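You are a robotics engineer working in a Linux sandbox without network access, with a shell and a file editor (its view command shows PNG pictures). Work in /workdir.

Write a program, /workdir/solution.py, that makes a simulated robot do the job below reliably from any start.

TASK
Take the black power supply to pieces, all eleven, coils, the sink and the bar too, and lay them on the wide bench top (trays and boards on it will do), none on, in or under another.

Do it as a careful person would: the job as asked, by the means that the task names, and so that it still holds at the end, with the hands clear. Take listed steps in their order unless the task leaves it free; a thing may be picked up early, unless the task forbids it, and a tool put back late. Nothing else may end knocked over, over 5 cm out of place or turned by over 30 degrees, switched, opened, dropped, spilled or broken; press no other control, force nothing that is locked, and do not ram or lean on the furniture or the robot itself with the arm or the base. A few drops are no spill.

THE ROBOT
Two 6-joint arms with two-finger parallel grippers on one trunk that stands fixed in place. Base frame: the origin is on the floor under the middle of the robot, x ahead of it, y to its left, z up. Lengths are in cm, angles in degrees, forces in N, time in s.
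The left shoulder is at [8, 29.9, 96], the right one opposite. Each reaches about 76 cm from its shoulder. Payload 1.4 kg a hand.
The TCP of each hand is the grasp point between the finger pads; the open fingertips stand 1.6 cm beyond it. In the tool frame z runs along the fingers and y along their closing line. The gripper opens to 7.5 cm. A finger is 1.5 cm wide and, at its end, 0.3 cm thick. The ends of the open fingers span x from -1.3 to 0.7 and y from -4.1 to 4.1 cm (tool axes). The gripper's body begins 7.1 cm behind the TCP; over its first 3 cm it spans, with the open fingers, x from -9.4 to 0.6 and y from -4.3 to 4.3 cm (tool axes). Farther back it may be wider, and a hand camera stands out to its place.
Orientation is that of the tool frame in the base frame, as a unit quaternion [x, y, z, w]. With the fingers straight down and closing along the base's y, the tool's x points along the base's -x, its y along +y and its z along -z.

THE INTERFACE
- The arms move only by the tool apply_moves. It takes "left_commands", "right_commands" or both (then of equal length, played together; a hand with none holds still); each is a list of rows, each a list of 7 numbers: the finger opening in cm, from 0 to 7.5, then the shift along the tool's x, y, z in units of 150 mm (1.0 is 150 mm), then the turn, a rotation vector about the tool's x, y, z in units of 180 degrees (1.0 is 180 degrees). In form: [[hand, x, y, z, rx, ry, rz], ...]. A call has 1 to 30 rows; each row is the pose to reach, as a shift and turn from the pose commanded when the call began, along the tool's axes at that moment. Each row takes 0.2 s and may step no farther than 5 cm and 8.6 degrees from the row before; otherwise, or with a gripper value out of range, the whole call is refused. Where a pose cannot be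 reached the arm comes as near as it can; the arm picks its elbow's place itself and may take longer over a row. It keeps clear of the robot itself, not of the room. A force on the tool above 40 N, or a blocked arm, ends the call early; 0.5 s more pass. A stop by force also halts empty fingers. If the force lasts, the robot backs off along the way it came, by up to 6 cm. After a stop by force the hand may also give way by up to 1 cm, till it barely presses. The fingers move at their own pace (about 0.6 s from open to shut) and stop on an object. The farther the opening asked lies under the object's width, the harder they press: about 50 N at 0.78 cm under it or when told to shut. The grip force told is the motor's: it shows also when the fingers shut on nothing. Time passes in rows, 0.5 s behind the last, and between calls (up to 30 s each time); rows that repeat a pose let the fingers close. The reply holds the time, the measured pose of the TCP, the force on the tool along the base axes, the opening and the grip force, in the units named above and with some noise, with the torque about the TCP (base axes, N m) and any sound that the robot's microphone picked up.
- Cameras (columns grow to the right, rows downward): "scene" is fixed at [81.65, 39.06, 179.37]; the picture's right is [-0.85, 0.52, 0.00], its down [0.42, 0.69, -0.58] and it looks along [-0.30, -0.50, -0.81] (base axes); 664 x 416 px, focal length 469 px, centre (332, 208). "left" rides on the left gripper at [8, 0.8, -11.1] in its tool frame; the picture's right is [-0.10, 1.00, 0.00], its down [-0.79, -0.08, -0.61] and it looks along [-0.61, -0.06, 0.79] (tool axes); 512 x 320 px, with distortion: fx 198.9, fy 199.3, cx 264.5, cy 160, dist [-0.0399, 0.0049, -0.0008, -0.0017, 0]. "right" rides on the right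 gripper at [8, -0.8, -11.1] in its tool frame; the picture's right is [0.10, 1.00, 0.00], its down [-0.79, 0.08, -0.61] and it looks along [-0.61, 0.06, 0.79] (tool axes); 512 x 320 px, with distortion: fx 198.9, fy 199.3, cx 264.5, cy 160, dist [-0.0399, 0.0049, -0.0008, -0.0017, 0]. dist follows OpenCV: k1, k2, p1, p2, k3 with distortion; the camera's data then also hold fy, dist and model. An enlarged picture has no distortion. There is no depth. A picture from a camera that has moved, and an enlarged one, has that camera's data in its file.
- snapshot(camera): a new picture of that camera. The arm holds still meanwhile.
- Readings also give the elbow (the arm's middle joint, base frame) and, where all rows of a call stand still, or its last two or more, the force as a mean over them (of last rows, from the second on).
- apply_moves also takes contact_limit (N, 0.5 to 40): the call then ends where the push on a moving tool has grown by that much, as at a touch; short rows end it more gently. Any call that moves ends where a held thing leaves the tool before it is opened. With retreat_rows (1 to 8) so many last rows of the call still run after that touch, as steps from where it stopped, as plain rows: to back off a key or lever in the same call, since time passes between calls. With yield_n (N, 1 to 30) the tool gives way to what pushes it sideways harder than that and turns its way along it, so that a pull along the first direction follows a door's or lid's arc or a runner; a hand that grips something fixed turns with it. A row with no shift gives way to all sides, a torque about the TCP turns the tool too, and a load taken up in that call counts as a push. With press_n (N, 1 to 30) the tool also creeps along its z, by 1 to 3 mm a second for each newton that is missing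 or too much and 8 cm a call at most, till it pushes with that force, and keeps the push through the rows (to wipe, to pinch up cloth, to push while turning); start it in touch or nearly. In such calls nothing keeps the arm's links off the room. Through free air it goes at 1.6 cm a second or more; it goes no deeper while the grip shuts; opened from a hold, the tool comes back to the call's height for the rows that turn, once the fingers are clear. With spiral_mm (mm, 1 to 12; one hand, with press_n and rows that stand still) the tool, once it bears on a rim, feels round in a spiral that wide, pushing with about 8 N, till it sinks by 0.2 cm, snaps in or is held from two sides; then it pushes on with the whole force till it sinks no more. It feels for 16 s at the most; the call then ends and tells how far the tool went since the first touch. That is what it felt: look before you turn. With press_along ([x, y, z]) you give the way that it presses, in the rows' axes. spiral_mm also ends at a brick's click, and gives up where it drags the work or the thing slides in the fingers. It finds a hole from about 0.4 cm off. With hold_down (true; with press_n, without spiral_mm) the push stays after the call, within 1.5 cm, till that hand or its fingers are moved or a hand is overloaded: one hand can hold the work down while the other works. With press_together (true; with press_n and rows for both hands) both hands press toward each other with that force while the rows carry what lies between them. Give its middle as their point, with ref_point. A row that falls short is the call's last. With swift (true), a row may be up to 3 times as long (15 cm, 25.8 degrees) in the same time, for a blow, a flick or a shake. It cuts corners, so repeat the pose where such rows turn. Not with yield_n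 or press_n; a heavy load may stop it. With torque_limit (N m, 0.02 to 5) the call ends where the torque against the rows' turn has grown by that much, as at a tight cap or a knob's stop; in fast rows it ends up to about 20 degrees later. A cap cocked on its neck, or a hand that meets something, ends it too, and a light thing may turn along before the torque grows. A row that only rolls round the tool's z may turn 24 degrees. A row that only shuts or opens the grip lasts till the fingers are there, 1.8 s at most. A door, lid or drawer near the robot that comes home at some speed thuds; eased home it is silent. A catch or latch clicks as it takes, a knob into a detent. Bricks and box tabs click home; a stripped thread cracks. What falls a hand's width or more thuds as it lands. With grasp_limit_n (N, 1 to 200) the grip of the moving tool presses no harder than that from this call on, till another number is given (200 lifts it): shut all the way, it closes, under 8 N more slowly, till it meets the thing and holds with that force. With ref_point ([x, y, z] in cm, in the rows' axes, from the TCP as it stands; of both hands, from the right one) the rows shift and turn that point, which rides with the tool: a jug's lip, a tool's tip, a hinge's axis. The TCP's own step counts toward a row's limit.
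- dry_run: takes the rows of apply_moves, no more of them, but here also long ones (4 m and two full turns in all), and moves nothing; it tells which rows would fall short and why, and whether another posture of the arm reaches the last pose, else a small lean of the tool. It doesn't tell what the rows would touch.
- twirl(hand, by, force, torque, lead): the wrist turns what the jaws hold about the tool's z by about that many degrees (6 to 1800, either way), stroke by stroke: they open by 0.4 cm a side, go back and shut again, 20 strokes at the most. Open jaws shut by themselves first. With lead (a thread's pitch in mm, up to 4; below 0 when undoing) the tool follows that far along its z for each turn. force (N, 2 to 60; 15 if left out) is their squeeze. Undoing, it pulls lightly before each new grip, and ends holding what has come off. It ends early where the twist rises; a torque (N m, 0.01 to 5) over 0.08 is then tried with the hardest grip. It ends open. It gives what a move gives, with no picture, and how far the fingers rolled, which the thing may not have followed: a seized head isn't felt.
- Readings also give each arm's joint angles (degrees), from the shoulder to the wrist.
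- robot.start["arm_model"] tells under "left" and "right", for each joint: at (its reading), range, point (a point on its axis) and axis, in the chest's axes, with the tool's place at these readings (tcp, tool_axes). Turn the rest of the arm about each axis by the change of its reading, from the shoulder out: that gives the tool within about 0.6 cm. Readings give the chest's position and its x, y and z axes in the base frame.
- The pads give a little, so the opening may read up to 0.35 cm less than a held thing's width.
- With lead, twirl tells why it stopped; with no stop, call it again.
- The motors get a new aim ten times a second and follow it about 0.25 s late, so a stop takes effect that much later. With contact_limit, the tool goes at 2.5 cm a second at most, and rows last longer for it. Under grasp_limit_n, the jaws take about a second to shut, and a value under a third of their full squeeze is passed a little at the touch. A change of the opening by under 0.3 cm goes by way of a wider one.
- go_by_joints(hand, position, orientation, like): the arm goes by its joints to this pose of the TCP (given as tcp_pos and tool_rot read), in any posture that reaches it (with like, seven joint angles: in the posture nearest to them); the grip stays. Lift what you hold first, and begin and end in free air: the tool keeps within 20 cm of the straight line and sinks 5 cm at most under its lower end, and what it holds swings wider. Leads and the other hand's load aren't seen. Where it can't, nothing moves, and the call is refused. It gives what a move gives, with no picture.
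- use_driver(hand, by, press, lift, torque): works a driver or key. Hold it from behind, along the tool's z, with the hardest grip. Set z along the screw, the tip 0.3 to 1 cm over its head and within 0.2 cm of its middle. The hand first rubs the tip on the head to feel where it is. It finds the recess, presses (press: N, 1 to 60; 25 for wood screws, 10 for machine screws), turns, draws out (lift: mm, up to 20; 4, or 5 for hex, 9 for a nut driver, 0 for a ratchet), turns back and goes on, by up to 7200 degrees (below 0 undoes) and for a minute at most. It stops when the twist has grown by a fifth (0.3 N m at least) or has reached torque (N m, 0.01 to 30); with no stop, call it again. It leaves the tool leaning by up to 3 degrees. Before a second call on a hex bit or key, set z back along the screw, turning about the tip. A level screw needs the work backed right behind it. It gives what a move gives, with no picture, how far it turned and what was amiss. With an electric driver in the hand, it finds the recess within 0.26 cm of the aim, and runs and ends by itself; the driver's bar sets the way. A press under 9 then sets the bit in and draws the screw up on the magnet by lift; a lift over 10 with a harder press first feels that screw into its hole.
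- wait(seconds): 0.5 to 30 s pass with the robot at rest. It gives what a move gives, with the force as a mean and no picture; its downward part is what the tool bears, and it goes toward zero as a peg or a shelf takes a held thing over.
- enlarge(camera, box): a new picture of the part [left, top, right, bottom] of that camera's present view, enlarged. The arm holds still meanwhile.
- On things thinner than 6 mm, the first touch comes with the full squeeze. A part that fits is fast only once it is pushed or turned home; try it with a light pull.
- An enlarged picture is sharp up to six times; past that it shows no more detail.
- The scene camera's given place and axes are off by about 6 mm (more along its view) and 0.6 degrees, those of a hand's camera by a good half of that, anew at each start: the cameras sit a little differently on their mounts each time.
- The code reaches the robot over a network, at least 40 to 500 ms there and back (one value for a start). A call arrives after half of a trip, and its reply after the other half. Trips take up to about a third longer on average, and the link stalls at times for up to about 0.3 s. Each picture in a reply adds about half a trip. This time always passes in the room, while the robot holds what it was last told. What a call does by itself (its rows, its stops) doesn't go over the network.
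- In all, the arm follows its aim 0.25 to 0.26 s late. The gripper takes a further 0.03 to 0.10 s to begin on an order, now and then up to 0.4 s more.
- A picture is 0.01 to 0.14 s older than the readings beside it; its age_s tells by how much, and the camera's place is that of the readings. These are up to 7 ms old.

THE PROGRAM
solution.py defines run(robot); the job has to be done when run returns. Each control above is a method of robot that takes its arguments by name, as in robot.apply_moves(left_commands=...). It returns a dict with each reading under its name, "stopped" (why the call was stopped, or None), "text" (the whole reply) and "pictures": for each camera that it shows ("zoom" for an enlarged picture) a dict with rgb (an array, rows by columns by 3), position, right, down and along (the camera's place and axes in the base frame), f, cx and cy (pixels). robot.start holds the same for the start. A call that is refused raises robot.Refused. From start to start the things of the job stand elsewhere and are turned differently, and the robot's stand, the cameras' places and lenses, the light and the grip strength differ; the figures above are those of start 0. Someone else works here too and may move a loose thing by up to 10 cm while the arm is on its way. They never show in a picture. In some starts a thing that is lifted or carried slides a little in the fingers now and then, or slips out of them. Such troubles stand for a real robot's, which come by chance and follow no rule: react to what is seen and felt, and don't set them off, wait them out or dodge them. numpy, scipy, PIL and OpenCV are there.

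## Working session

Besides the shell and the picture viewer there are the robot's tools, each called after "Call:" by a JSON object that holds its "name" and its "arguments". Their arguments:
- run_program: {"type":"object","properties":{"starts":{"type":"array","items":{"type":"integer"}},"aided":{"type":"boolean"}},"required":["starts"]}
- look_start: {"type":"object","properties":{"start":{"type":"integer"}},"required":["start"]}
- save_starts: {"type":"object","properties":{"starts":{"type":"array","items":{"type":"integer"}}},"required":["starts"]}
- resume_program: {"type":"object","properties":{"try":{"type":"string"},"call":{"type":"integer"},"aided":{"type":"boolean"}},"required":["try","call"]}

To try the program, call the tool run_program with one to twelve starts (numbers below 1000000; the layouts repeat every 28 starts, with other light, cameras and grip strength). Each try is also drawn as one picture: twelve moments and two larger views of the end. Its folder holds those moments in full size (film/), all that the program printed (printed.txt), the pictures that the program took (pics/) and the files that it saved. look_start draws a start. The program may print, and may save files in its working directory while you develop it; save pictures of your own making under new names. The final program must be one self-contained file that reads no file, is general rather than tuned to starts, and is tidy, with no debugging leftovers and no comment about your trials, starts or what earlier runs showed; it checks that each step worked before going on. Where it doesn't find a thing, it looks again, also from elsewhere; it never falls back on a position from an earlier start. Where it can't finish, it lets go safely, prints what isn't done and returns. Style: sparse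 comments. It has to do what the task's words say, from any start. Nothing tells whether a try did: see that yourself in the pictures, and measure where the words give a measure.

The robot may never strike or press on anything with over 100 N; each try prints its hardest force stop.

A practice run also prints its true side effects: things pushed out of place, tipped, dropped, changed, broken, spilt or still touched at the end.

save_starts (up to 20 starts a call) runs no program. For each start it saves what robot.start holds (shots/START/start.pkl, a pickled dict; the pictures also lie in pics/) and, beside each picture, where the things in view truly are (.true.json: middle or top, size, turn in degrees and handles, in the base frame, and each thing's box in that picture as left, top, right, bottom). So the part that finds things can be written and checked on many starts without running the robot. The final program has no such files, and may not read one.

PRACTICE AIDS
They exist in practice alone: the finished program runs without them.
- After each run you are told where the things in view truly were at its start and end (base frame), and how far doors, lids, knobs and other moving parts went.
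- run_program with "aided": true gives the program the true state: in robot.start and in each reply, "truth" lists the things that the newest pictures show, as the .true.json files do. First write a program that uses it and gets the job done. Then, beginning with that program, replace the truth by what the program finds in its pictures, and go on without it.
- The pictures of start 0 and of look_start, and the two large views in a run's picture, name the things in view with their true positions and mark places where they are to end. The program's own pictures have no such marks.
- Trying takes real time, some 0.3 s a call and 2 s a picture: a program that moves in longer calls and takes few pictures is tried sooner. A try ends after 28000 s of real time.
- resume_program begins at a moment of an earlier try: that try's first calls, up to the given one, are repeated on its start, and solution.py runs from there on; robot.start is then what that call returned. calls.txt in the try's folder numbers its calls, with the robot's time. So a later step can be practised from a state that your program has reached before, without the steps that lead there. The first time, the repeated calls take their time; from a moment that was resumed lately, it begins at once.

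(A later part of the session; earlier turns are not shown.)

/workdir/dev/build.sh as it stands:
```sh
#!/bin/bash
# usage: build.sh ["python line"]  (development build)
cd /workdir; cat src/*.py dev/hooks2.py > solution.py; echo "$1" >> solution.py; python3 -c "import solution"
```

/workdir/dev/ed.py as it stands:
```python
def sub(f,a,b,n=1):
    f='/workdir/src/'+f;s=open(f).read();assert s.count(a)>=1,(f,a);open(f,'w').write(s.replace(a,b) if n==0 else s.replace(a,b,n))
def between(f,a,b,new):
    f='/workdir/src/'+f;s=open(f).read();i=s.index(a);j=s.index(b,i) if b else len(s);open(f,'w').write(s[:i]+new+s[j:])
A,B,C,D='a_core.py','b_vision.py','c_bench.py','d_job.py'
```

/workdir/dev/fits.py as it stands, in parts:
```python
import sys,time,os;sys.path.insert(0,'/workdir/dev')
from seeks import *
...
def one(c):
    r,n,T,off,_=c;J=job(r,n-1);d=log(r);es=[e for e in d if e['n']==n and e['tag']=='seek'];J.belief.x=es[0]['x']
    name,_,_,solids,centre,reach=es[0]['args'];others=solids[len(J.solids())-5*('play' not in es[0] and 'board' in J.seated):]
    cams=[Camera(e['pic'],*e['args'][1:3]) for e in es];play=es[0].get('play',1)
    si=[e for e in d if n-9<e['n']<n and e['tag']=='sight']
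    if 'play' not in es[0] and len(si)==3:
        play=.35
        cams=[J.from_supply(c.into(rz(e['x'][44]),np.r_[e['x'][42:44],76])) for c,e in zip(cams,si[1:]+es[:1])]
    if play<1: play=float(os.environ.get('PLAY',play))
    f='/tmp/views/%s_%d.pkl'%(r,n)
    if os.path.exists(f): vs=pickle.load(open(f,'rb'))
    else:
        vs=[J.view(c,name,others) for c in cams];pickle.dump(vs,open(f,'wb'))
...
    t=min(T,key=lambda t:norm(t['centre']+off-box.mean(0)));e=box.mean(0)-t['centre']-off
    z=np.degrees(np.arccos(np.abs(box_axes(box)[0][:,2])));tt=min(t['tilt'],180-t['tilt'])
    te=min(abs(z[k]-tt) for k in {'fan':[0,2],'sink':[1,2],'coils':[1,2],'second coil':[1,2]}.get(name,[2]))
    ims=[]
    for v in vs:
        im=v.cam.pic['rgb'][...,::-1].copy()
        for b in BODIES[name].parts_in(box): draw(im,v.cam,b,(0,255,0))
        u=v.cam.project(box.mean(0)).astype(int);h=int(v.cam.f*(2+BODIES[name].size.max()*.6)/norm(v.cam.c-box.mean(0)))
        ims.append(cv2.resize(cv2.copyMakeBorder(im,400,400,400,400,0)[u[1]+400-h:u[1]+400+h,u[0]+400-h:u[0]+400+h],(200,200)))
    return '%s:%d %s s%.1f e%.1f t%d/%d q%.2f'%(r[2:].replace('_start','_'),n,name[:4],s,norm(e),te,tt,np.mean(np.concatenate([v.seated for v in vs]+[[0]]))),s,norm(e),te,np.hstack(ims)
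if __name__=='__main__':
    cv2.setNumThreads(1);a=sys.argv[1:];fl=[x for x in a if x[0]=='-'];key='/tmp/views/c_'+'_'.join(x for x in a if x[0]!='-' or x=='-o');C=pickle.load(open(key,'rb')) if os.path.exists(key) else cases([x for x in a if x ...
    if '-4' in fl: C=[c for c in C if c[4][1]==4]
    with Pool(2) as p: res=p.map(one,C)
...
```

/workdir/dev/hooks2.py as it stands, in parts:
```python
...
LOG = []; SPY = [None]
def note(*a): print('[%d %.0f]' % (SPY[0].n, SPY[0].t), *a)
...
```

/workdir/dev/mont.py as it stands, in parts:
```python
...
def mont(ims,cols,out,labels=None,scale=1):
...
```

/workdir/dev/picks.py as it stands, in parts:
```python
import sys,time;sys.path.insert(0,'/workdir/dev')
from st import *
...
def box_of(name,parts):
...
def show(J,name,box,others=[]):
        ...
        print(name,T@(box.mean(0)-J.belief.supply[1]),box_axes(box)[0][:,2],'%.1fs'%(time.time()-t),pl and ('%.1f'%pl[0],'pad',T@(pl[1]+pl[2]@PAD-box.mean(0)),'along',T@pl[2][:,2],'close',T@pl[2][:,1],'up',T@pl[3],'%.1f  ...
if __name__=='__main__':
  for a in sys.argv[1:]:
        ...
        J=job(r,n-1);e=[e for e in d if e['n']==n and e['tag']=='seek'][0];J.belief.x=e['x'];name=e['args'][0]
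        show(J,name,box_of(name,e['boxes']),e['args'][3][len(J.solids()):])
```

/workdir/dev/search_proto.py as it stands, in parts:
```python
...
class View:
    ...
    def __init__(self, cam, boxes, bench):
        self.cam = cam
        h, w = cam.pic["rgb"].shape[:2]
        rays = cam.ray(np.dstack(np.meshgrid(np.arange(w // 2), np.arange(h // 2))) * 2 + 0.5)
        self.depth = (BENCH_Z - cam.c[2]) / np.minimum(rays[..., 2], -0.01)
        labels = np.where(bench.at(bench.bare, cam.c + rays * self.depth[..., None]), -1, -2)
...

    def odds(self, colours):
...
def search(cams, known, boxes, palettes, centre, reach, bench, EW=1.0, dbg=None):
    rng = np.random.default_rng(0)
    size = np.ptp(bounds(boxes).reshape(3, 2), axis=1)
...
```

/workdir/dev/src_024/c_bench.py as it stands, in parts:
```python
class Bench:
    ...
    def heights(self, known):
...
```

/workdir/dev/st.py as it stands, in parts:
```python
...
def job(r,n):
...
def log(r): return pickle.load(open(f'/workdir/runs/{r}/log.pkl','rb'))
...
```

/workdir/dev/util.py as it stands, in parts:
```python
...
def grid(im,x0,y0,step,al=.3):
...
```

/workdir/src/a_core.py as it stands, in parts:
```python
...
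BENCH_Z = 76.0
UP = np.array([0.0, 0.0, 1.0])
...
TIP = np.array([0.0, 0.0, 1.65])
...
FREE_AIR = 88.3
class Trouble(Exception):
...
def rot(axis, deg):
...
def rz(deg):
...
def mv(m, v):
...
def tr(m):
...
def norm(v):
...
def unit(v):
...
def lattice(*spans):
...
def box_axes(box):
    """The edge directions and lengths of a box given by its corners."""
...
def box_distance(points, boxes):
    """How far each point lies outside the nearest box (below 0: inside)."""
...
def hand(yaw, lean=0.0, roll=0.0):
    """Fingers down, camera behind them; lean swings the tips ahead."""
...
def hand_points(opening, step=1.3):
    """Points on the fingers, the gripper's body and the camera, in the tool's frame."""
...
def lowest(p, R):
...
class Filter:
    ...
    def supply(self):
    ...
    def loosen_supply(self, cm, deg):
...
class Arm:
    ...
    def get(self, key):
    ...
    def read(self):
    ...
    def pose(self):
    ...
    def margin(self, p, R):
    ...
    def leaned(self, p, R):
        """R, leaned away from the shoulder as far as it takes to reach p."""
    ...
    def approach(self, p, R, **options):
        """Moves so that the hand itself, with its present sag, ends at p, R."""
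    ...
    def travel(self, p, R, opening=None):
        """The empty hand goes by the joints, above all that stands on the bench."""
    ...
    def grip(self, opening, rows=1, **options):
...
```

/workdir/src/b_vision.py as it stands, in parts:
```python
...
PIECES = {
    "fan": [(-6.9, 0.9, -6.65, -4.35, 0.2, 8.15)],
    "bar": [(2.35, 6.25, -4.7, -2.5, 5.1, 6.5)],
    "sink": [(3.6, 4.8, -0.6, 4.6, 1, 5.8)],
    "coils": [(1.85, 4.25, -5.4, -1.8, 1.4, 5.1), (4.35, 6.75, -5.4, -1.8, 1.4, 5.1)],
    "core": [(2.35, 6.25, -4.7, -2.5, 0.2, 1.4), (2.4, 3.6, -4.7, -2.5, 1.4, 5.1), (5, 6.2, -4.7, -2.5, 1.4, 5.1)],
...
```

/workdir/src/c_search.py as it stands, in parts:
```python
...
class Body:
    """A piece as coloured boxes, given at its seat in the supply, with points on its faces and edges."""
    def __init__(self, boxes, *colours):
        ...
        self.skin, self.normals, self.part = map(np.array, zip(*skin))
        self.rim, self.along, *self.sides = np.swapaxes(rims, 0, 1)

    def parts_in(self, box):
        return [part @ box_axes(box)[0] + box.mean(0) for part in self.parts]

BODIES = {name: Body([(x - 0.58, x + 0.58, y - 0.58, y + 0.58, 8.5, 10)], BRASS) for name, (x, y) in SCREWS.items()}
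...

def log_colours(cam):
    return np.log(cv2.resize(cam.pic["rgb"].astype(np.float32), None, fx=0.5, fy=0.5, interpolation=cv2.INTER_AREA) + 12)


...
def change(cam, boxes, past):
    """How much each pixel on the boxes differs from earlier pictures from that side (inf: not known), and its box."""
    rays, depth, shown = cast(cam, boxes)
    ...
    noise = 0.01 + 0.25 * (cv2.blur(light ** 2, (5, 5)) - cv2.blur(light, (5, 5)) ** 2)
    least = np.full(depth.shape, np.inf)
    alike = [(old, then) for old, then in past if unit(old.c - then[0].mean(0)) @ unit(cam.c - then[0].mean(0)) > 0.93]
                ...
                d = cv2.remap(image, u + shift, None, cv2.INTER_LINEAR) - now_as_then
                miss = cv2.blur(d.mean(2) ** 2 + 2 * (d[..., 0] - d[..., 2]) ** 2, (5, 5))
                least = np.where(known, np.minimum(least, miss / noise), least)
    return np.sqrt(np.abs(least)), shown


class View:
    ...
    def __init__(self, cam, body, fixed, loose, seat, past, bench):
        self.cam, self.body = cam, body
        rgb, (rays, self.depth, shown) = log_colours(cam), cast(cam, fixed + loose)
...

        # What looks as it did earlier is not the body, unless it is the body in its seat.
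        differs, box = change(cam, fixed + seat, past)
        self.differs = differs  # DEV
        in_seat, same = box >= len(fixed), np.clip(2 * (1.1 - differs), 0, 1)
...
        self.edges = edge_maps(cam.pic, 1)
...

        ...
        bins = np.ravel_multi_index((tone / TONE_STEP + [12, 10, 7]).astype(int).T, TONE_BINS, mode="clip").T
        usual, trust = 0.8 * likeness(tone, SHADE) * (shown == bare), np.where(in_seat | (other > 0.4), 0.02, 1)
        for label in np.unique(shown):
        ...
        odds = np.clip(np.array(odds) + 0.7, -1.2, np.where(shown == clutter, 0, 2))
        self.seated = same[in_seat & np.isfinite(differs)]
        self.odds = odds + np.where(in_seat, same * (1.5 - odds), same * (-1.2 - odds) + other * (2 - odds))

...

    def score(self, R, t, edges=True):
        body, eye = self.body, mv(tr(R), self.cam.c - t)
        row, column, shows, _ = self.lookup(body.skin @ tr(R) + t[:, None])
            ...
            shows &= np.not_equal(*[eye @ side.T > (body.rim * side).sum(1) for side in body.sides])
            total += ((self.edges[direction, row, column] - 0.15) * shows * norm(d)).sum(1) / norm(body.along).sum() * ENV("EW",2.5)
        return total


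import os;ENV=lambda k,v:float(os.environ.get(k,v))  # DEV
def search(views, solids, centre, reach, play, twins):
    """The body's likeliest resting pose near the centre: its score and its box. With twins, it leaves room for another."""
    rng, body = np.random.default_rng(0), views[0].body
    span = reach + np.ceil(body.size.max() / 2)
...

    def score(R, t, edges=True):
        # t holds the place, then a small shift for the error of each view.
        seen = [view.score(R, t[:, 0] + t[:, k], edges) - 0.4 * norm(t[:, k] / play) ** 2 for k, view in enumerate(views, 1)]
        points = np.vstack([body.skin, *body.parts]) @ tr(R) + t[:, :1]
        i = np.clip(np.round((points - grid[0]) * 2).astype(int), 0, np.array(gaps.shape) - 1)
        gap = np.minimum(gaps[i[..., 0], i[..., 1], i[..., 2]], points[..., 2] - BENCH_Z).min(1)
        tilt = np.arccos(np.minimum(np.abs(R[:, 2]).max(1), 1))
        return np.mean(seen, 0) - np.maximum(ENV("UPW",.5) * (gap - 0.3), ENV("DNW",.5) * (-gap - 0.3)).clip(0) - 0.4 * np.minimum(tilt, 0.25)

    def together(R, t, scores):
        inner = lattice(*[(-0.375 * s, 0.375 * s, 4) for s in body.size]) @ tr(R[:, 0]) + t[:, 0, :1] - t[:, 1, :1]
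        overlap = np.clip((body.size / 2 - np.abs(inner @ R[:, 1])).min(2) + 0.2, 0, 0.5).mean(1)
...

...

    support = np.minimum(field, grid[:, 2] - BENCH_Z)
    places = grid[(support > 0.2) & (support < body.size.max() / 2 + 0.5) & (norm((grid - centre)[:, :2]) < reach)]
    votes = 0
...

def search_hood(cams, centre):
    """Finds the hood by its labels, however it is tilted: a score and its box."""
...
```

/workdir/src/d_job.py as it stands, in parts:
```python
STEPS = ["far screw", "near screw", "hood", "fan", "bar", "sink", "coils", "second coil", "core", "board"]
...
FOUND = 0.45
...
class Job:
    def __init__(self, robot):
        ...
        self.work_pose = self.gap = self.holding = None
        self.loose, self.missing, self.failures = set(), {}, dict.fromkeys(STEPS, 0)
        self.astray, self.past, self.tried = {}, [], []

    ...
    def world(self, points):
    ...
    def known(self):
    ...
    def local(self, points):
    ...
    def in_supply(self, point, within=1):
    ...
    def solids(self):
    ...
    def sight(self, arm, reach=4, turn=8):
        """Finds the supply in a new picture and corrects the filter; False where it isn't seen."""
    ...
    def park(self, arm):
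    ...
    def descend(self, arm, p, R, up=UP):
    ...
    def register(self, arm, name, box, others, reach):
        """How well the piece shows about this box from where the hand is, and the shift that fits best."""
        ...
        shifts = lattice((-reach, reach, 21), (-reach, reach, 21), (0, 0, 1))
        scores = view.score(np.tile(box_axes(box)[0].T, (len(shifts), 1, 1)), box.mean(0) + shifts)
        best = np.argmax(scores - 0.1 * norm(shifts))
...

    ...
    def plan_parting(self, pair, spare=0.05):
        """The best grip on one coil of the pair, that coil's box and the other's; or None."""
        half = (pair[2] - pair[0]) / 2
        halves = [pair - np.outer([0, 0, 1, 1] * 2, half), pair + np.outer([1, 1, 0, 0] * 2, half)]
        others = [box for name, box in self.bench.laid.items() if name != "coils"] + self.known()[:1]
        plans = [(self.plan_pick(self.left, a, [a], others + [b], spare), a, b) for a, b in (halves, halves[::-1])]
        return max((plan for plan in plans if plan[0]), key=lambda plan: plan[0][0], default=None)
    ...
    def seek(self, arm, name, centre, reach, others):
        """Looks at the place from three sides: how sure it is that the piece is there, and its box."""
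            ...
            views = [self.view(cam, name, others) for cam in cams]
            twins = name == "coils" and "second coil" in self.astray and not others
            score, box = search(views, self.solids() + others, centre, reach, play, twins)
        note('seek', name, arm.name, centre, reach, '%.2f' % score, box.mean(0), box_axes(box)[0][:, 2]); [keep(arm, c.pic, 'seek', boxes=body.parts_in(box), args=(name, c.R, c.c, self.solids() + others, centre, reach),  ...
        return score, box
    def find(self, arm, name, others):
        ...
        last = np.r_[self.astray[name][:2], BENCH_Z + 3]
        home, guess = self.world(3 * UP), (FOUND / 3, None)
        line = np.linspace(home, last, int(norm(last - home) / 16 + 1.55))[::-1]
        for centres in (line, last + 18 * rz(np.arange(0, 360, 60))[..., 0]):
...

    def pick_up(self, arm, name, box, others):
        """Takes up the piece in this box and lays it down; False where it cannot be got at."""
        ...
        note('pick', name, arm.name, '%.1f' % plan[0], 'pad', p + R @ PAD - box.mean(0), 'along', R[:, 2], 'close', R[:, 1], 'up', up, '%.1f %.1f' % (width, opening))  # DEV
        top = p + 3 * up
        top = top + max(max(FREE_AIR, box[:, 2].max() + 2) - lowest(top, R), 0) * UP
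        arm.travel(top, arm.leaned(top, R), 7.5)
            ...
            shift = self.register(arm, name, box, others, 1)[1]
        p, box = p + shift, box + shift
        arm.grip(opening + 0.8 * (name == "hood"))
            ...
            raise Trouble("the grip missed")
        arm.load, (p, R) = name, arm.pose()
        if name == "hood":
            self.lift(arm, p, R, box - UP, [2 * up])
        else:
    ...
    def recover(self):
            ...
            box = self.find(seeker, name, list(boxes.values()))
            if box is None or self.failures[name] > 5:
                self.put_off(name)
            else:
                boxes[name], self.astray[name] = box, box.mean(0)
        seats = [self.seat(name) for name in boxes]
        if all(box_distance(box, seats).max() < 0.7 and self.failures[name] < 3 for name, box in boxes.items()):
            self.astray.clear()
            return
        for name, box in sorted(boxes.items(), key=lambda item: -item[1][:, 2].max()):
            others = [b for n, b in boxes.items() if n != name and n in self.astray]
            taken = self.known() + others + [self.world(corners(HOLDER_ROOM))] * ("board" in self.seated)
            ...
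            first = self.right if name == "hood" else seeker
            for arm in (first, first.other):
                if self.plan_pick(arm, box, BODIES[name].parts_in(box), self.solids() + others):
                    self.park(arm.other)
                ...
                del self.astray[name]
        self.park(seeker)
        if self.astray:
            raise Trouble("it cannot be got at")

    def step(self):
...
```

View /workdir/viz/a.png

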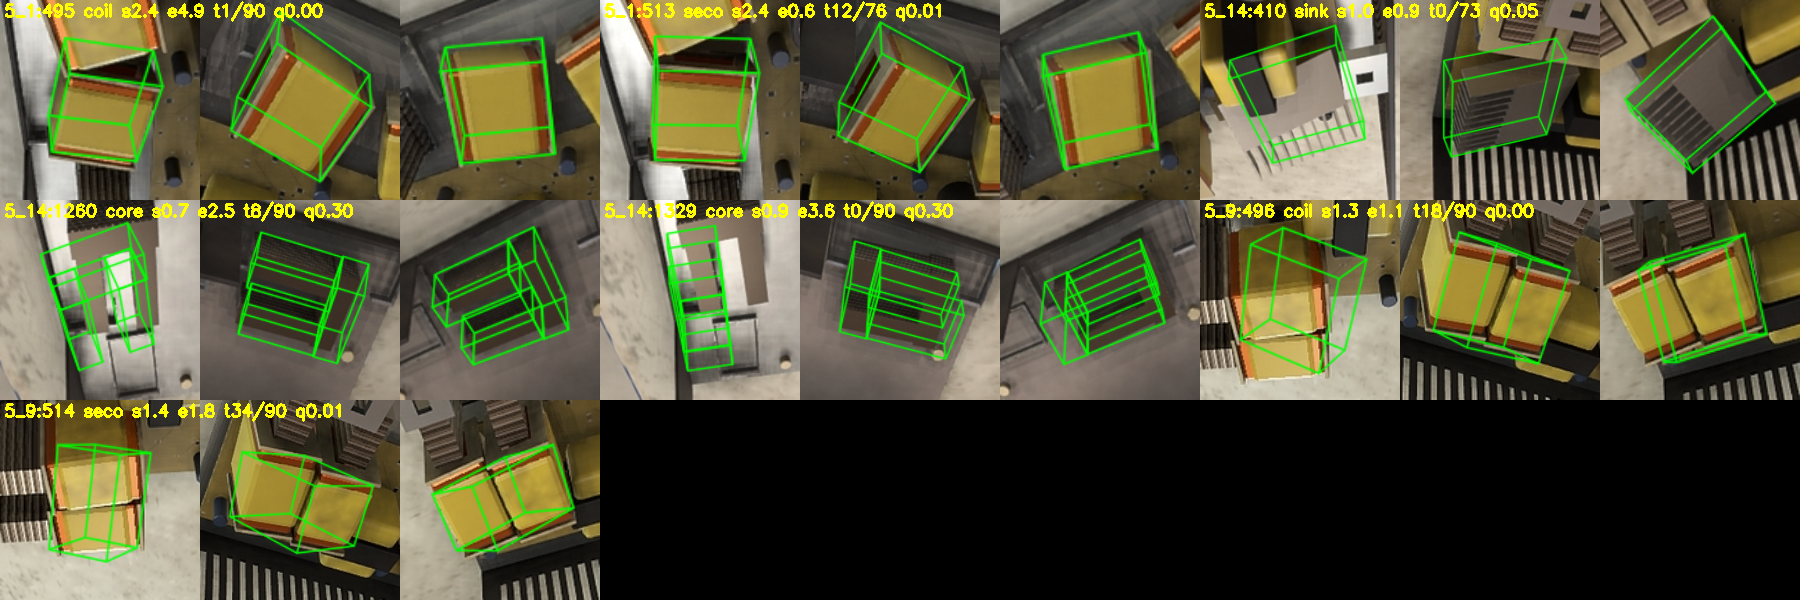

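```bash
cd /workdir && cat > /tmp/e6.py <<'E'
import sys;sys.path.insert(0,'/workdir/dev')
from ed import *
S='c_search.py'
sub(S,'''"""How much each pixel on the boxes differs from earlier pictures from that side (inf: not known), and its box."""''','''"""How each pixel on the boxes differs from earlier pictures (inf: not known), in all and shadows aside; its box."""''')
sub(S,'least = np.full(depth.shape, np.inf)','least = np.full((2, *depth.shape), np.inf)')
sub(S,'''                miss = cv2.blur(d.mean(2) ** 2 + 2 * (d[..., 0] - d[..., 2]) ** 2, (5, 5))
                least = np.where(known, np.minimum(least, miss / noise), least)
    return np.sqrt(np.abs(least)), shown''','''                darker, hue = d.mean(2), d[..., 0] - d[..., 2]
                shade = darker.clip(0, ENV("SH",0.8))
                miss = [cv2.blur(v ** 2 + 2 * (np.abs(hue) - k).clip(0) ** 2, (5, 5))
                        for v, k in ((darker, 0), (darker - shade, ENV("SK",0.2) * shade))]
                least = np.where(known, np.minimum(least, miss / noise), least)
    return *np.sqrt(np.abs(least)), shown''')
sub(S,'differs, box = change(','differs, unlike, box = change(')
sub(S,'other = np.interp(differs, (1.1, 2.1, 4, 8), (0, 0.5, 0.5, 0.8)) * np.isfinite(differs)','other = (np.interp(differs, (1.1, 2.1), (0, ENV("O1",0.3))) + np.interp(unlike, (1.1, 5), (0, 0.8-ENV("O1",0.3)))) * np.isfinite(differs)')
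sub(S,'in_seat | (other > 0.4)','in_seat | (other > 0.25)')
sub(S,'        self.seated = same[in_seat & np.isfinite(differs)]\n','')
sub(S,'ENV("UPW",.5)','0.25');sub(S,'ENV("DNW",.5) * (-gap - 0.3)','-gap - 0.3');sub(S,'ENV("EW",2.5)','3')
sub(S,'''    def score(self, R, t, edges=True):
        body, eye = self.body, mv(tr(R), self.cam.c - t)''','''    def score(self, body, R, t, edges=True):
        eye = mv(tr(R), self.cam.c - t)''')
sub(S,'self.cam, self.body = cam, body','self.cam = cam')
sub(S,'def search(views, solids, centre, reach, play, twins):','def search(body, views, solids, centre, reach, play, twins=False):')
sub(S,'rng, body = np.random.default_rng(0), views[0].body','rng = np.random.default_rng(0)')
sub(S,'view.score(R, t[:, 0]','view.score(body, R, t[:, 0]')
sub(S,'def log_colours','''PAIR = Body(PIECES["coils"], BODIES["coils"].colours[0])
PAIR.part[:] = 0


def halves(pair):
    half = (pair[2] - pair[0]) / 2
    return [pair - np.outer([0, 0, 1, 1] * 2, half), pair + np.outer([1, 1, 0, 0] * 2, half)]


def log_colours''')
sub(S,'})\n\n\nPAIR','})\nPAIR')
sub(S,'''def search_hood(''','''def search_coils(views, solids, centre, reach, play):
    """One of two stray coils, which may still lie side by side."""
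    score, box = search(BODIES["coils"], views, solids, centre, reach, play, True)
    together, pair = search(PAIR, views, solids, centre, reach, play)
    print('pair %.2f %.2f' % (score, together))  # DEV
    return (together, halves(pair)[0]) if together > 0.85 * score else (score, box)


def search_hood(''')
sub(D,'view.score(np.tile(','view.score(BODIES[name], np.tile(')
sub(D,'''            twins = name == "coils" and "second coil" in self.astray and not others
            score, box = search(views, self.solids() + others, centre, reach, play, twins)
''','''            if name == "coils" and "second coil" in self.astray and not others:
                score, box = search_coils(views, self.solids(), centre, reach, play)
            else:
                score, box = search(body, views, self.solids() + others, centre, reach, play)
''')
sub(D,'''        half = (pair[2] - pair[0]) / 2
        halves = [pair - np.outer([0, 0, 1, 1] * 2, half), pair + np.outer([1, 1, 0, 0] * 2, half)]
''','')
sub(D,'for a, b in (halves, halves[::-1])]','for a, b in itertools.permutations(halves(pair))]')
s=open('/workdir/dev/fits.py').read()
s=s.replace("s,box=search(vs,J.solids()+others,centre,reach,play,name=='coils' and 'second coil' in J.astray and not others)","a=(vs,J.solids()+others,centre,reach,play);s,box=search_coils(*a) if name=='coils' and 'second coil' in J.astray and not others else search(BODIES[name],*a)")
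s=s.replace(" q%.2f'%","'%").replace(",np.mean(np.concatenate([v.seated for v in vs]+[[0]])))",")")
s=s.replace("    if '-4' in fl:","    C=[c for c in C if (c[0],c[1]) not in(('025_start14',1260),('025_start14',1329))]\n    if '-4' in fl:")
open('/workdir/dev/fits.py','w').write(s)
E
python3 /tmp/e6.py; dev/build.sh ""; rm /tmp/views/*.pkl; export OMP_NUM_THREADS=1 OPENBLAS_NUM_THREADS=1; time python3 dev/fits.py 024 025 -4
```

```text
pair 1.90 1.34
pair 2.11 1.77
pair 1.27 1.25
4_14:454 core s0.8 e0.3 t12/52 | 4_14:485 core s0.7 e0.3 t11/61 | 4_18:309 sink s0.9 e0.2 t1/0 | 4_18:480 boar s2.5 e0.7 t0/8 | 4_2:350 coil s1.9 e0.1 t0/90 | 4_2:368 seco s1.4 e0.3 t3/90 | 4_22:383 sink s1.4 e0.2 t2/35 | 4_5:308 sink s1.2 e0.1 t0/24 | 4_9:251 fan s1.9 e0.2 t1/51 | 5_1:414 sink s0.8 e0.2 t2/0 | 5_1:495 coil s2.1 e4.9 t0/90 | 5_1:513 seco s2.2 e0.4 t10/76 | 5_1:629 core s1.5 e0.3 t0/89 | 5_1:710 boar s2.4 e0.2 t1/2 | 5_14:250 fan s1.3 e0.1 t1/6 | 5_14:410 sink s0.8 e2.5 t13/73 | 5_22:249 fan s1.9 e0.4 t6/56 | 5_22:1122 fan s2.0 e0.2 t0/89 | 5_22:1149 core s0.9 e0.4 t3/90 | 5_9:251 fan s1.9 e0.4 t8/51 | 5_9:411 sink s0.7 e0.0 t2/0 | 5_9:496 coil s1.2 e2.9 t9/86 | 5_9:514 seco s1.2 e1.7 t30/86 | 5_9:602 coil s1.4 e0.3 t1/82 | 5_9:943 coil s0.6 e0.3 t1/84
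n 25 score 1.42 err 0.54 tilt 5.3 bad 5
real	3m2.711s
user	5m48.773s
sys	0m4.670s
```

```bash
cd /workdir && cat > dev/one.py <<'E'
import sys;sys.path.insert(0,'/workdir/dev')
from fits import *
# one.py RUN:n ... : odds of the cached views
ims=[]
for a in sys.argv[1:]:
    r,n=a.split(':')
    for v in pickle.load(open('/tmp/views/%s_%s.pkl'%(r,n),'rb')):
        ims+=[v.cam.pic['rgb'][...,::-1].copy(),cv2.cvtColor(cv2.resize(((v.odds[0]+2)*63).astype(np.uint8),None,fx=2,fy=2),cv2.COLOR_GRAY2BGR)]
mont(ims,6,'/workdir/viz/b.png',None,0.6)
E
python3 dev/one.py 025_start14:410 025_start9:496; python3 -c "
import cv2,numpy as np
a,b=cv2.imread('viz/a.png'),cv2.imread('viz/b.png');w=max(a.shape[1],b.shape[1]);cv2.imwrite('viz/a.png',np.vstack([cv2.copyMakeBorder(x,0,0,0,w-x.shape[1],0) for x in(a,b)]))"
```

```text
(no output)
```

View /workdir/viz/a.png

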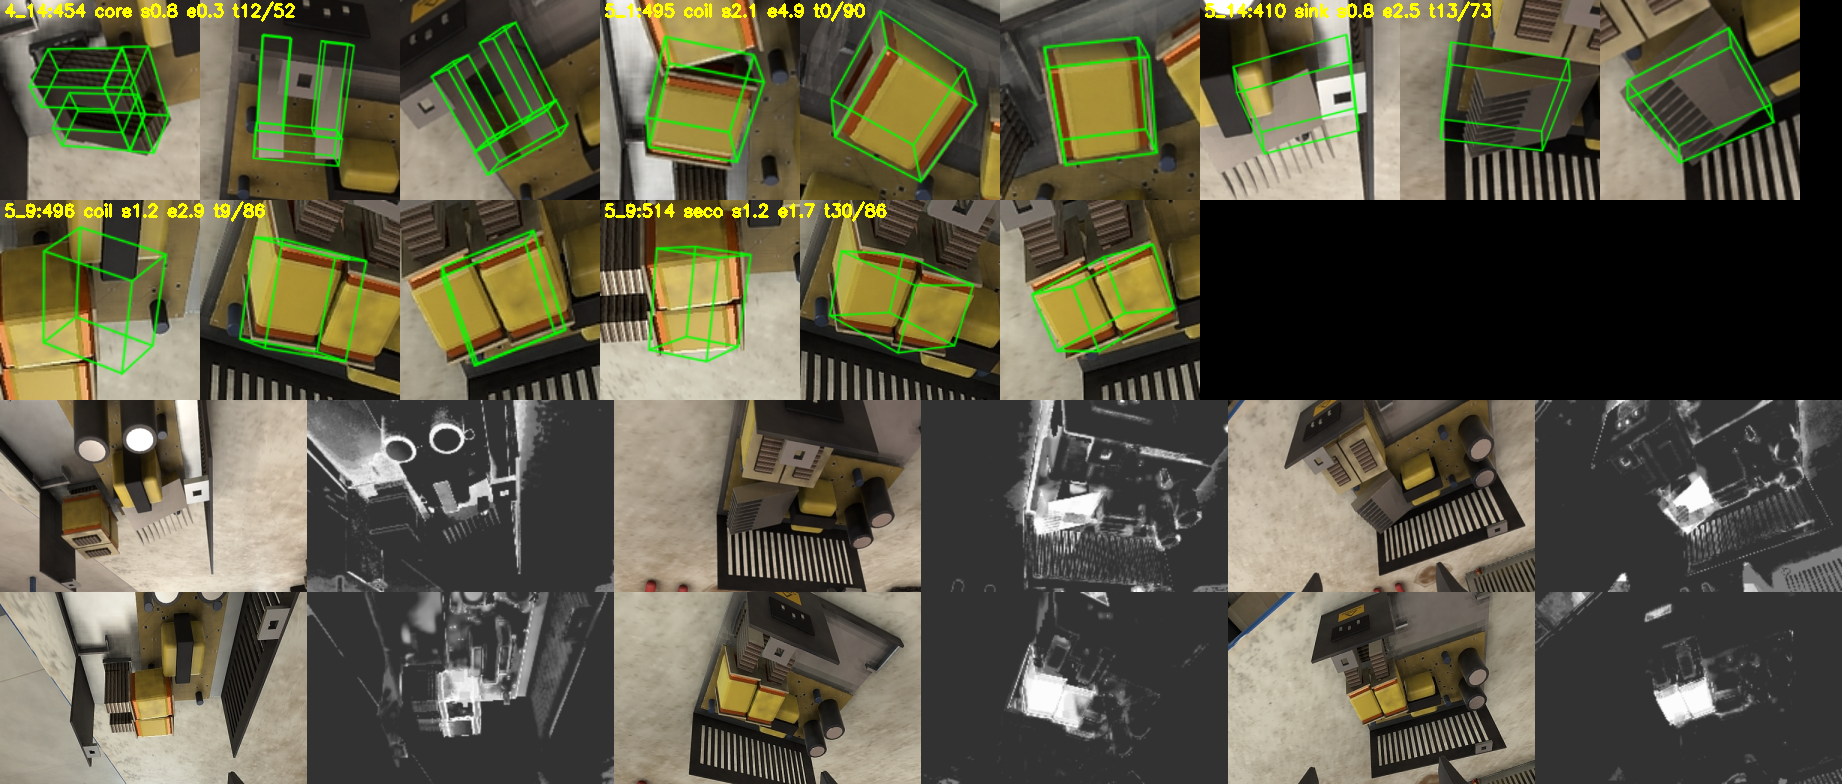

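```bash
cd /workdir && cat > /tmp/e7.py <<'E'
import sys;sys.path.insert(0,'/workdir/dev')
from ed import *
S='c_search.py'
sub(S,'''        self.rim, self.along, *self.sides = np.swapaxes(rims, 0, 1)
''','''        self.rim, self.along, *self.sides = np.swapaxes(rims, 0, 1)
        self.inner = np.vstack([box.mean(0) + np.maximum(box_axes(box)[1] / 2 - 0.45, 0) * lattice(*[(-1, 1, 4)] * 3)
                                for box in self.parts[:3]])
''')
sub(S,'''        points = np.vstack([body.skin, *body.parts]) @ tr(R) + t[:, :1]
        i = np.clip(np.round((points - grid[0]) * 2).astype(int), 0, np.array(gaps.shape) - 1)
        gap = np.minimum(gaps[i[..., 0], i[..., 1], i[..., 2]], points[..., 2] - BENCH_Z).min(1)
''','''        gap = gaps_at(np.vstack([body.skin, *body.parts]) @ tr(R) + t[:, :1]).min(1)
        sunk = np.clip(1 - gaps_at(body.inner @ tr(R) + t[:, :1]) / 0.3, 0, 1).mean(1)
''')
sub(S,'''    def score(R, t, edges=True):
''','''    def gaps_at(points):
        i = np.clip(np.round((points - grid[0]) * 2).astype(int), 0, np.array(gaps.shape) - 1)
        return np.minimum(gaps[i[..., 0], i[..., 1], i[..., 2]], points[..., 2] - BENCH_Z)

    def score(R, t, edges=True):
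''')
sub(S,'''        return np.mean(seen, 0) - np.maximum(0.25 * (gap - 0.3), -gap - 0.3).clip(0) - 0.4 * np.minimum(tilt, 0.25)''',
'''        unlikely = np.maximum(0.25 * (gap - 0.3), -gap - 0.3).clip(0) + ENV("SUNK",2) * sunk + 0.4 * np.minimum(tilt, 0.25)
        return np.mean(seen, 0) - unlikely''')
sub(S,'''        inner = lattice(*[(-0.375 * s, 0.375 * s, 4) for s in body.size]) @ tr(R[:, 0])''','''        inner = body.inner @ tr(R[:, 0])''')
E
python3 /tmp/e7.py; dev/build.sh ""; export OMP_NUM_THREADS=1 OPENBLAS_NUM_THREADS=1; time python3 dev/fits.py 024 025 -4
```

```text
pair 1.90 1.36
pair 2.15 1.77
pair 1.26 1.23
4_14:454 core s0.9 e0.2 t4/52 | 4_14:485 core s0.8 e0.3 t8/61 | 4_18:309 sink s0.9 e0.2 t0/0 | 4_18:480 boar s2.4 e0.7 t1/8 | 4_2:350 coil s1.9 e0.1 t1/90 | 4_2:368 seco s1.4 e0.2 t0/90 | 4_22:383 sink s1.4 e0.2 t2/35 | 4_5:308 sink s1.2 e0.1 t4/24 | 4_9:251 fan s2.0 e0.2 t1/51 | 5_1:414 sink s0.8 e0.2 t3/0 | 5_1:495 coil s2.1 e4.9 t0/90 | 5_1:513 seco s2.1 e0.6 t11/76 | 5_1:629 core s1.5 e0.3 t7/89 | 5_1:710 boar s2.4 e0.2 t1/2 | 5_14:250 fan s1.3 e0.3 t1/6 | 5_14:410 sink s0.9 e1.1 t13/73 | 5_22:249 fan s1.8 e0.1 t2/56 | 5_22:1122 fan s2.0 e0.2 t0/89 | 5_22:1149 core s0.9 e0.5 t7/90 | 5_9:251 fan s1.9 e0.4 t5/51 | 5_9:411 sink s0.6 e0.3 t2/0 | 5_9:496 coil s1.2 e1.2 t8/90 | 5_9:514 seco s1.2 e1.7 t30/86 | 5_9:602 coil s1.4 e0.2 t2/82 | 5_9:943 coil s0.6 e0.1 t3/84
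n 25 score 1.42 err 0.46 tilt 5.1 bad 4
real	1m33.132s
user	2m50.485s
sys	0m6.031s
```

```bash
cd /workdir && cat > /tmp/e8.py <<'E'
import sys,re;sys.path.insert(0,'/workdir/dev')
from ed import *
S='c_search.py'
sub(S,'import os;ENV=lambda k,v:float(os.environ.get(k,v))  # DEV\n','''class Field:
    """Distances to the bench and the solids on it, about a centre."""

    def __init__(self, solids, centre, span):
        n = int(4 * span) + 1
        self.grid = lattice((-span, span, n), (-span, span, n), (0, 20, 41)) + [*centre[:2], BENCH_Z]
        self.gaps = box_distance(self.grid, solids).reshape(n, n, 41).swapaxes(0, 1)

    def at(self, points):
        gaps = map_coordinates(self.gaps, np.moveaxis(points - self.grid[0], -1, 0) * 2, order=1, mode="nearest")
        return np.minimum(gaps, points[..., 2] - BENCH_Z)

    def sunk(self, inner):
        """The share of a body's inner points that lie in something solid."""
        return np.clip(1 - self.at(inner) / 0.3, 0, 1).mean(-1)


''')
between(S,'    rng = np.random.default_rng(0)\n    span','    def score(R, t','''    rng, field = np.random.default_rng(0), Field(solids, centre, reach + np.ceil(body.size.max() / 2))

''')
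sub(S,'gap = gaps_at(','gap = field.at(')
sub(S,'sunk = np.clip(1 - gaps_at(body.inner @ tr(R) + t[:, :1]) / 0.3, 0, 1).mean(1)','sunk = field.sunk(body.inner @ tr(R) + t[:, :1])')
sub(S,'''    support = np.minimum(field, grid[:, 2] - BENCH_Z)
''','''    grid, support = field.grid, field.at(field.grid)
''')
sub(S,'0.8-ENV("O1",0.3)','0.5')
s=open('/workdir/src/'+S).read();open('/workdir/src/'+S,'w').write(re.sub(r'ENV\("\w+",([0-9.]+)\)',r'\1',s))
between(D,'        top = p + 3 * up\n        top = top + max(max(','        p, box = p + shift','''        shift = self.come_over(arm, name, box, others, p + 3 * up, R)
''')
sub(D,'''    def pick_up(self''','''    def come_over(self, arm, name, box, others, p, R):
        """Brings the hand above p; gives the shift of the piece's box as it is seen from there."""
        top, middle = p + max(max(FREE_AIR, box[:, 2].max() + 2) - lowest(p, R), 0) * UP, self.local(box.mean(0))
        arm.travel(top, arm.leaned(top, R), 7.5)
        if name == "hood":
            return 0
        if self.in_supply(box.mean(0), 3) and self.sight(arm, 3):
            return self.world(middle) - box.mean(0)
        return self.register(arm, name, box, others, 1)[1]

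    def plan_push(self, arm, body, box, obstacles):
        """A level stroke of the shut fingers that shoves a thing toward bare bench: start, end, tool axes; or None."""
        field, parts, middle = Field(obstacles, box.mean(0), 20), body.parts_in(box), box.mean(0)
        clutter = self.bench.heights([b * [1, 1, 0] for b in self.known() + [box]])
        room, fingers = self.bench.room(self.known()), hand_points(0, 1)
        inner, steps, best = body.inner @ box_axes(box)[0] + middle, np.arange(-7, 11, 0.5), (-np.inf,)
        for angle in self.belief.x[44] + np.arange(0, 360, 30):
            ahead, aside, _ = rz(angle).T
            moved = inner + np.outer(range(20), ahead)[:, None]
            need = np.argmax(np.r_[self.bench.at(room, moved).min(1) > 2, True])
            free = np.argmax(np.r_[self.bench.at(clutter, moved).max(1) > BENCH_Z + 5, True]) - 2
            jam = field.sunk(moved[:need + 1] + 0.3 * UP).max()
            if ahead[0] < -0.45 or free < 2:
                continue
            for turn, lean, offset, depth in lattice((0, 270, 4), (0, 45, 4), (-0.4, 0.4, 5), (-0.25, 0.3, 3)):
                R = hand(angle + turn, lean)
                line = middle + offset * body.size.max() * aside + depth * np.ptp(box[:, 2]) * UP + np.outer(steps, ahead) - R @ TIP
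                points = line[:, None] + fingers @ R.T
                apart = box_distance(points, parts).min(1)
                start = np.argmax(apart < 0.45) - 1
                if apart.min() > -0.45 or start < 0:
                    continue
                down = points[start] + np.outer(range(8), UP)[:, None]
                spare = min(field.at(down).min(), box_distance(down, parts).min())
                clear = (field.at(points) > 0.2) & (points[..., 2] > self.bench.at(clutter, points))
                length = min(np.argmin(np.r_[clear[start:].all(1), False]) / 2 - 1.5, need + 1, free, 11)
                p, end = line[start], line[start] + (length + 1) * ahead
                merit = (length - 1.3 * need - 25 * jam - 4 * abs(offset) - 2 * depth - 7 * np.exp(-spare / 0.3)
                         - 4 * sum(norm(p - q) < 2 for q, _ in self.tried))
                if (spare > 0.1 and length > 1 and merit > best[0]
                        and arm.margin(np.array([p, p + 3 * UP, end]), np.array([R] * 3)).min() > 2):
                    best = merit, p, end, R
        return best[1:] or None

    def push(self, arm, name, box, others):
        """Shoves a piece that gives no grip; False where that cannot be done either."""
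        plan = self.plan_push(arm, BODIES[name], box, self.solids() + others)
        if plan is None:
            return False
        start, end, R = plan
        self.tried.append((start, R))
        note('push', name, self.local(start), self.local(end), self.belief.supply[0].T @ R[:, 2])  # DEV
        self.park(arm.other)
        shift = self.come_over(arm, name, box, others, start + 3 * UP, R)
        arm.grip(0)
        self.descend(arm, start + shift, R)
        arm.approach(end + shift, R, step=0.5, contact_limit=14)
        there = arm.pose()[0]
        arm.approach(there + unit(start - end) * 0.7 + 0.3 * UP, R, step=0.7)
        self.astray[name] = box.mean(0) + there - start
        self.spotted.discard(name)
        self.failures[name] += 1
        self.belief.loosen_supply(2, 6)
        return True

    def pick_up(self''')
sub(D,'''        arm.load, (p, R) = name, arm.pose()
        if name == "hood":''','''        arm.load, (p, R) = name, arm.pose()
        self.spotted.clear()
        if name == "hood":''')
sub(D,'''        home, guess = self.world(3 * UP), (FOUND / 3, None)
''','''        if name in self.spotted:
            score, box = self.seek(arm, name, self.astray[name], 4, others)
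            if score > 2 * FOUND:
                return box
        home, guess = self.world(3 * UP), (FOUND / 3, None)
''')
sub(D,'''                boxes[name], self.astray[name] = box, box.mean(0)
''','''                boxes[name], self.astray[name] = box, box.mean(0)
                self.spotted.add(name)
''')
sub(D,'''            self.astray.clear()
            return
''','''            self.astray.clear()
            self.spotted.clear()
            return
''')
sub(D,'self.failures[name] > 5:','self.failures[name] > 7:')
sub(D,'''            for arm in (first, first.other):
''','''            for arm in (first, first.other) if self.failures[name] not in (4, 6) or name == "hood" else ():
''')
sub(D,'''        self.park(seeker)
        if self.astray:
            raise Trouble("it cannot be got at")
''','''        for name in self.astray:
            if self.push(seeker, name, boxes[name], [b for n, b in boxes.items() if n != name and n in self.astray]):
                return self.park(seeker)
        self.park(seeker)
        if self.astray:
            raise Trouble("it cannot be got at")
''')
sub(D,'self.loose, self.missing, self.failures = set(), {}, dict.fromkeys(STEPS, 0)','self.loose, self.spotted, self.missing, self.failures = set(), set(), {}, dict.fromkeys(STEPS, 0)')
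s=open('/workdir/dev/hooks2.py').read()
s+='''_put=Job.put_off
def put(self,name):
    note('TROUBLE put off',name)
    if 'put off' in HALT: raise KeyboardInterrupt
    _put(self,name)
Job.put_off=put
'''
open('/workdir/dev/hooks2.py','w').write(s)
s=open('/workdir/dev/picks.py').read()
s=s.replace("if __name__","""        if '-p' in sys.argv:
            t=time.time();pl=J.plan_push(arm,BODIES[name],box,J.solids()+others);print('    push %.1fs'%(time.time()-t),pl and (J.local(pl[0]+pl[2]@TIP),J.local(pl[1]+pl[2]@TIP),T@pl[2][:,2],T@pl[2][:,1]))
if __name__""").replace("for a in sys.argv[1:]:","for a in [a for a in sys.argv[1:] if a!='-p']:")
s=s.replace("show(J,name,box_of(name,e['boxes']),e['args'][3][len(J.solids()):])","""J.tried=[];box=box_of(name,e['boxes']);f='/tmp/views/%s_%d.pkl'%(r,n)
        if os.path.exists(f): box=search(BODIES[name],pickle.load(open(f,'rb')),J.solids(),*e['args'][4:6],.35)[1]
        show(J,name,box,e['args'][3][len(J.solids()):])""").replace("import sys,time","import sys,time,os")
open('/workdir/dev/picks.py','w').write(s)
E
python3 /tmp/e8.py; dev/build.sh ""; export OMP_NUM_THREADS=1 OPENBLAS_NUM_THREADS=1; (python3 dev/picks.py -p 024_start9:251 024_start22:383 024_start14:454 025_start22:1122 > /tmp/p1 2>&1 & python3 dev/picks.py -p 025_start9:602 025_start22:249 025_start14:410 > /tmp/p2 2>&1; wait); cat /tmp/p1 /tmp/p2 | sed 's/array//g; s/  */ /g'
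```

```text
fan [-3.13 -3.36 3.67] [ 0.08 -0.82 0.57] 5.0s ('-13.2', 'pad', ([-2.55, 1.97, 1.24]), 'along', ([ 0.54, 0.83, -0.17]), 'close', ([-0.39, 0.06, -0.92]), 'up', ([-0.91, 0.14, 0.39]), '2.3 6.4')
 push 13.4s (([ 1.87, -0.18, 5.78]), ([-10.13, -0.18, 5.78]), ([ 0. , 0.26, -0.97]), ([-1., 0., 0.]))
sink [3.5 1.51 3.37] [0.61 0.04 0.79] 2.1s ('-5.2', 'pad', ([-0.82, -1.27, 1.22]), 'along', ([-0.09, 0.23, -0.97]), 'close', ([-0.96, -0.29, 0.02]), 'up', ([0.02, 0.01, 1. ]), '1.2 5.3')
 push 10.3s (([5. , 1.51, 4.8 ]), ([-7. , 1.51, 4.8 ]), ([ 0., 0., -1.]), ([-0., -1., 0.]))
core [ 4.1 -2.05 2.81] [-0.05 -0.75 0.66] 3.8s ('-2.3', 'pad', ([ 0.04, -0.19, 0.22]), 'along', ([ 0.26, 0.23, -0.94]), 'close', ([-0.95, -0.08, -0.29]), 'up', ([-0.29, -0.03, 0.96]), '3.9 6.6')
 push 14.2s (([ 3.1 , -3.78, 4.34]), ([ 5.1 , -0.32, 4.34]), ([ 0.13, 0.22, -0.97]), ([-0.87, 0.5 , 0. ]))
fan [-4.03 -2.31 1.53] [-0.02 1. 0.06] 0.1s None
 push 12.3s (([-9.03, -2.31, 1.6 ]), ([-1.03, -2.31, 1.6 ]), ([ 0. , 0.26, -0.97]), ([-1., 0., 0.]))
coils [ 4.54 -0.34 2.85] [-0.83 0.09 0.56] 6.6s None
 push 10.6s (([ 1.5 , -2.63, 2.96]), ([ 3. , -0.03, 2.96]), ([ 0.13, 0.22, -0.97]), ([-0.87, 0.5 , 0. ]))
fan [-3.15 -3.5 3.73] [-0.14 -0.79 -0.6 ] 6.1s None
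 push 6.5s (([-3.15, -4. , 6.02]), ([-3.15, 3. , 6.02]), ([ 0., 0., -1.]), ([-0., -1., 0.]))
sink [4.64 3.67 1.54] [-1. -0.02 -0.02] 0.4s None
 push 4.0s None
```

```bash
cd /workdir && cat > /tmp/e9.py <<'E'
import sys,re;sys.path.insert(0,'/workdir/dev')
from ed import *
between(D,'''            opening = width + 1.4 + abs(skew) / 15''','''                merits = (-2.5''','''            Rs = np.c_[np.cross(side * axes[0], axes[1]), side * axes[0], axes[1]] @ rot(1, range(0, 360, 15)) @ rot(0, skew)
            fine = solid & (inset > min(width / 2 * np.tan(np.radians(abs(skew))), max(half.min() - 0.5, 0.5)))
            for R in Rs[(Rs[:, 2, 2] < -0.1) & (Rs[:, 2, 0] > -0.5)]:
                opening = 1.4 + min(width + abs(skew) / 15, np.abs(axes @ R[:, 1]) @ [width, *size] + abs(skew) / 60)
''')
E
python3 /tmp/e9.py; dev/build.sh ""; cat > /tmp/t2.py <<'E'
import sys;sys.path.insert(0,'/workdir/dev')
from picks import *
import inspect,textwrap
r,n=sys.argv[1],int(sys.argv[2]);J=job(r,n-1);e=[e for e in log(r) if e['n']==n and e['tag']=='seek'][0];J.belief.x=e['x'];J.tried=[];name=e['args'][0]
box=search(BODIES[name],pickle.load(open('/tmp/views/%s_%d.pkl'%(r,n),'rb')),J.solids(),*e['args'][4:6],.35)[1]
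src=textwrap.dedent(inspect.getsource(Job.plan_push)).replace("        if ahead[0] <","        print(round(angle-self.belief.x[44]),need,free,'%.2f'%jam,best[0]);LOG.clear()\n        if ahead[0] <").replace("            if (spare > 0.1","            if abs(angle-self.belief.x[44]-180)<1 and spare>-0.05: print('   ',turn,lean,offset,depth,'%.2f %.1f %.1f'%(spare,length,merit),arm.margin(np.array([p, p + 3 * UP, end]), np.array([R] * 3)).min().round())\n            if (spare > 0.1")
exec(src);plan_push(J,J.left,BODIES[name],box,J.solids())
E
python3 /tmp/t2.py 025_start22 249 | head -50; python3 dev/picks.py 025_start9:602 | sed 's/array//g; s/  */ /g'
```

```text
0 20 5 0.36 -inf
30 20 7 0.30 -inf
60 20 7 0.35 -28.164154729290264
90 20 6 0.25 -28.164154729290264
120 20 0 0.10 -27.501911366197085
150 12 0 0.01 -27.501911366197085
180 11 0 0.00 -27.501911366197085
210 20 0 0.00 -27.501911366197085
240 20 -1 0.01 -27.501911366197085
270 20 -1 0.01 -27.501911366197085
300 20 0 0.04 -27.501911366197085
330 20 0 0.16 -27.501911366197085
coils [ 4.54 -0.34 2.85] [-0.83 0.09 0.56] 7.5s None
```

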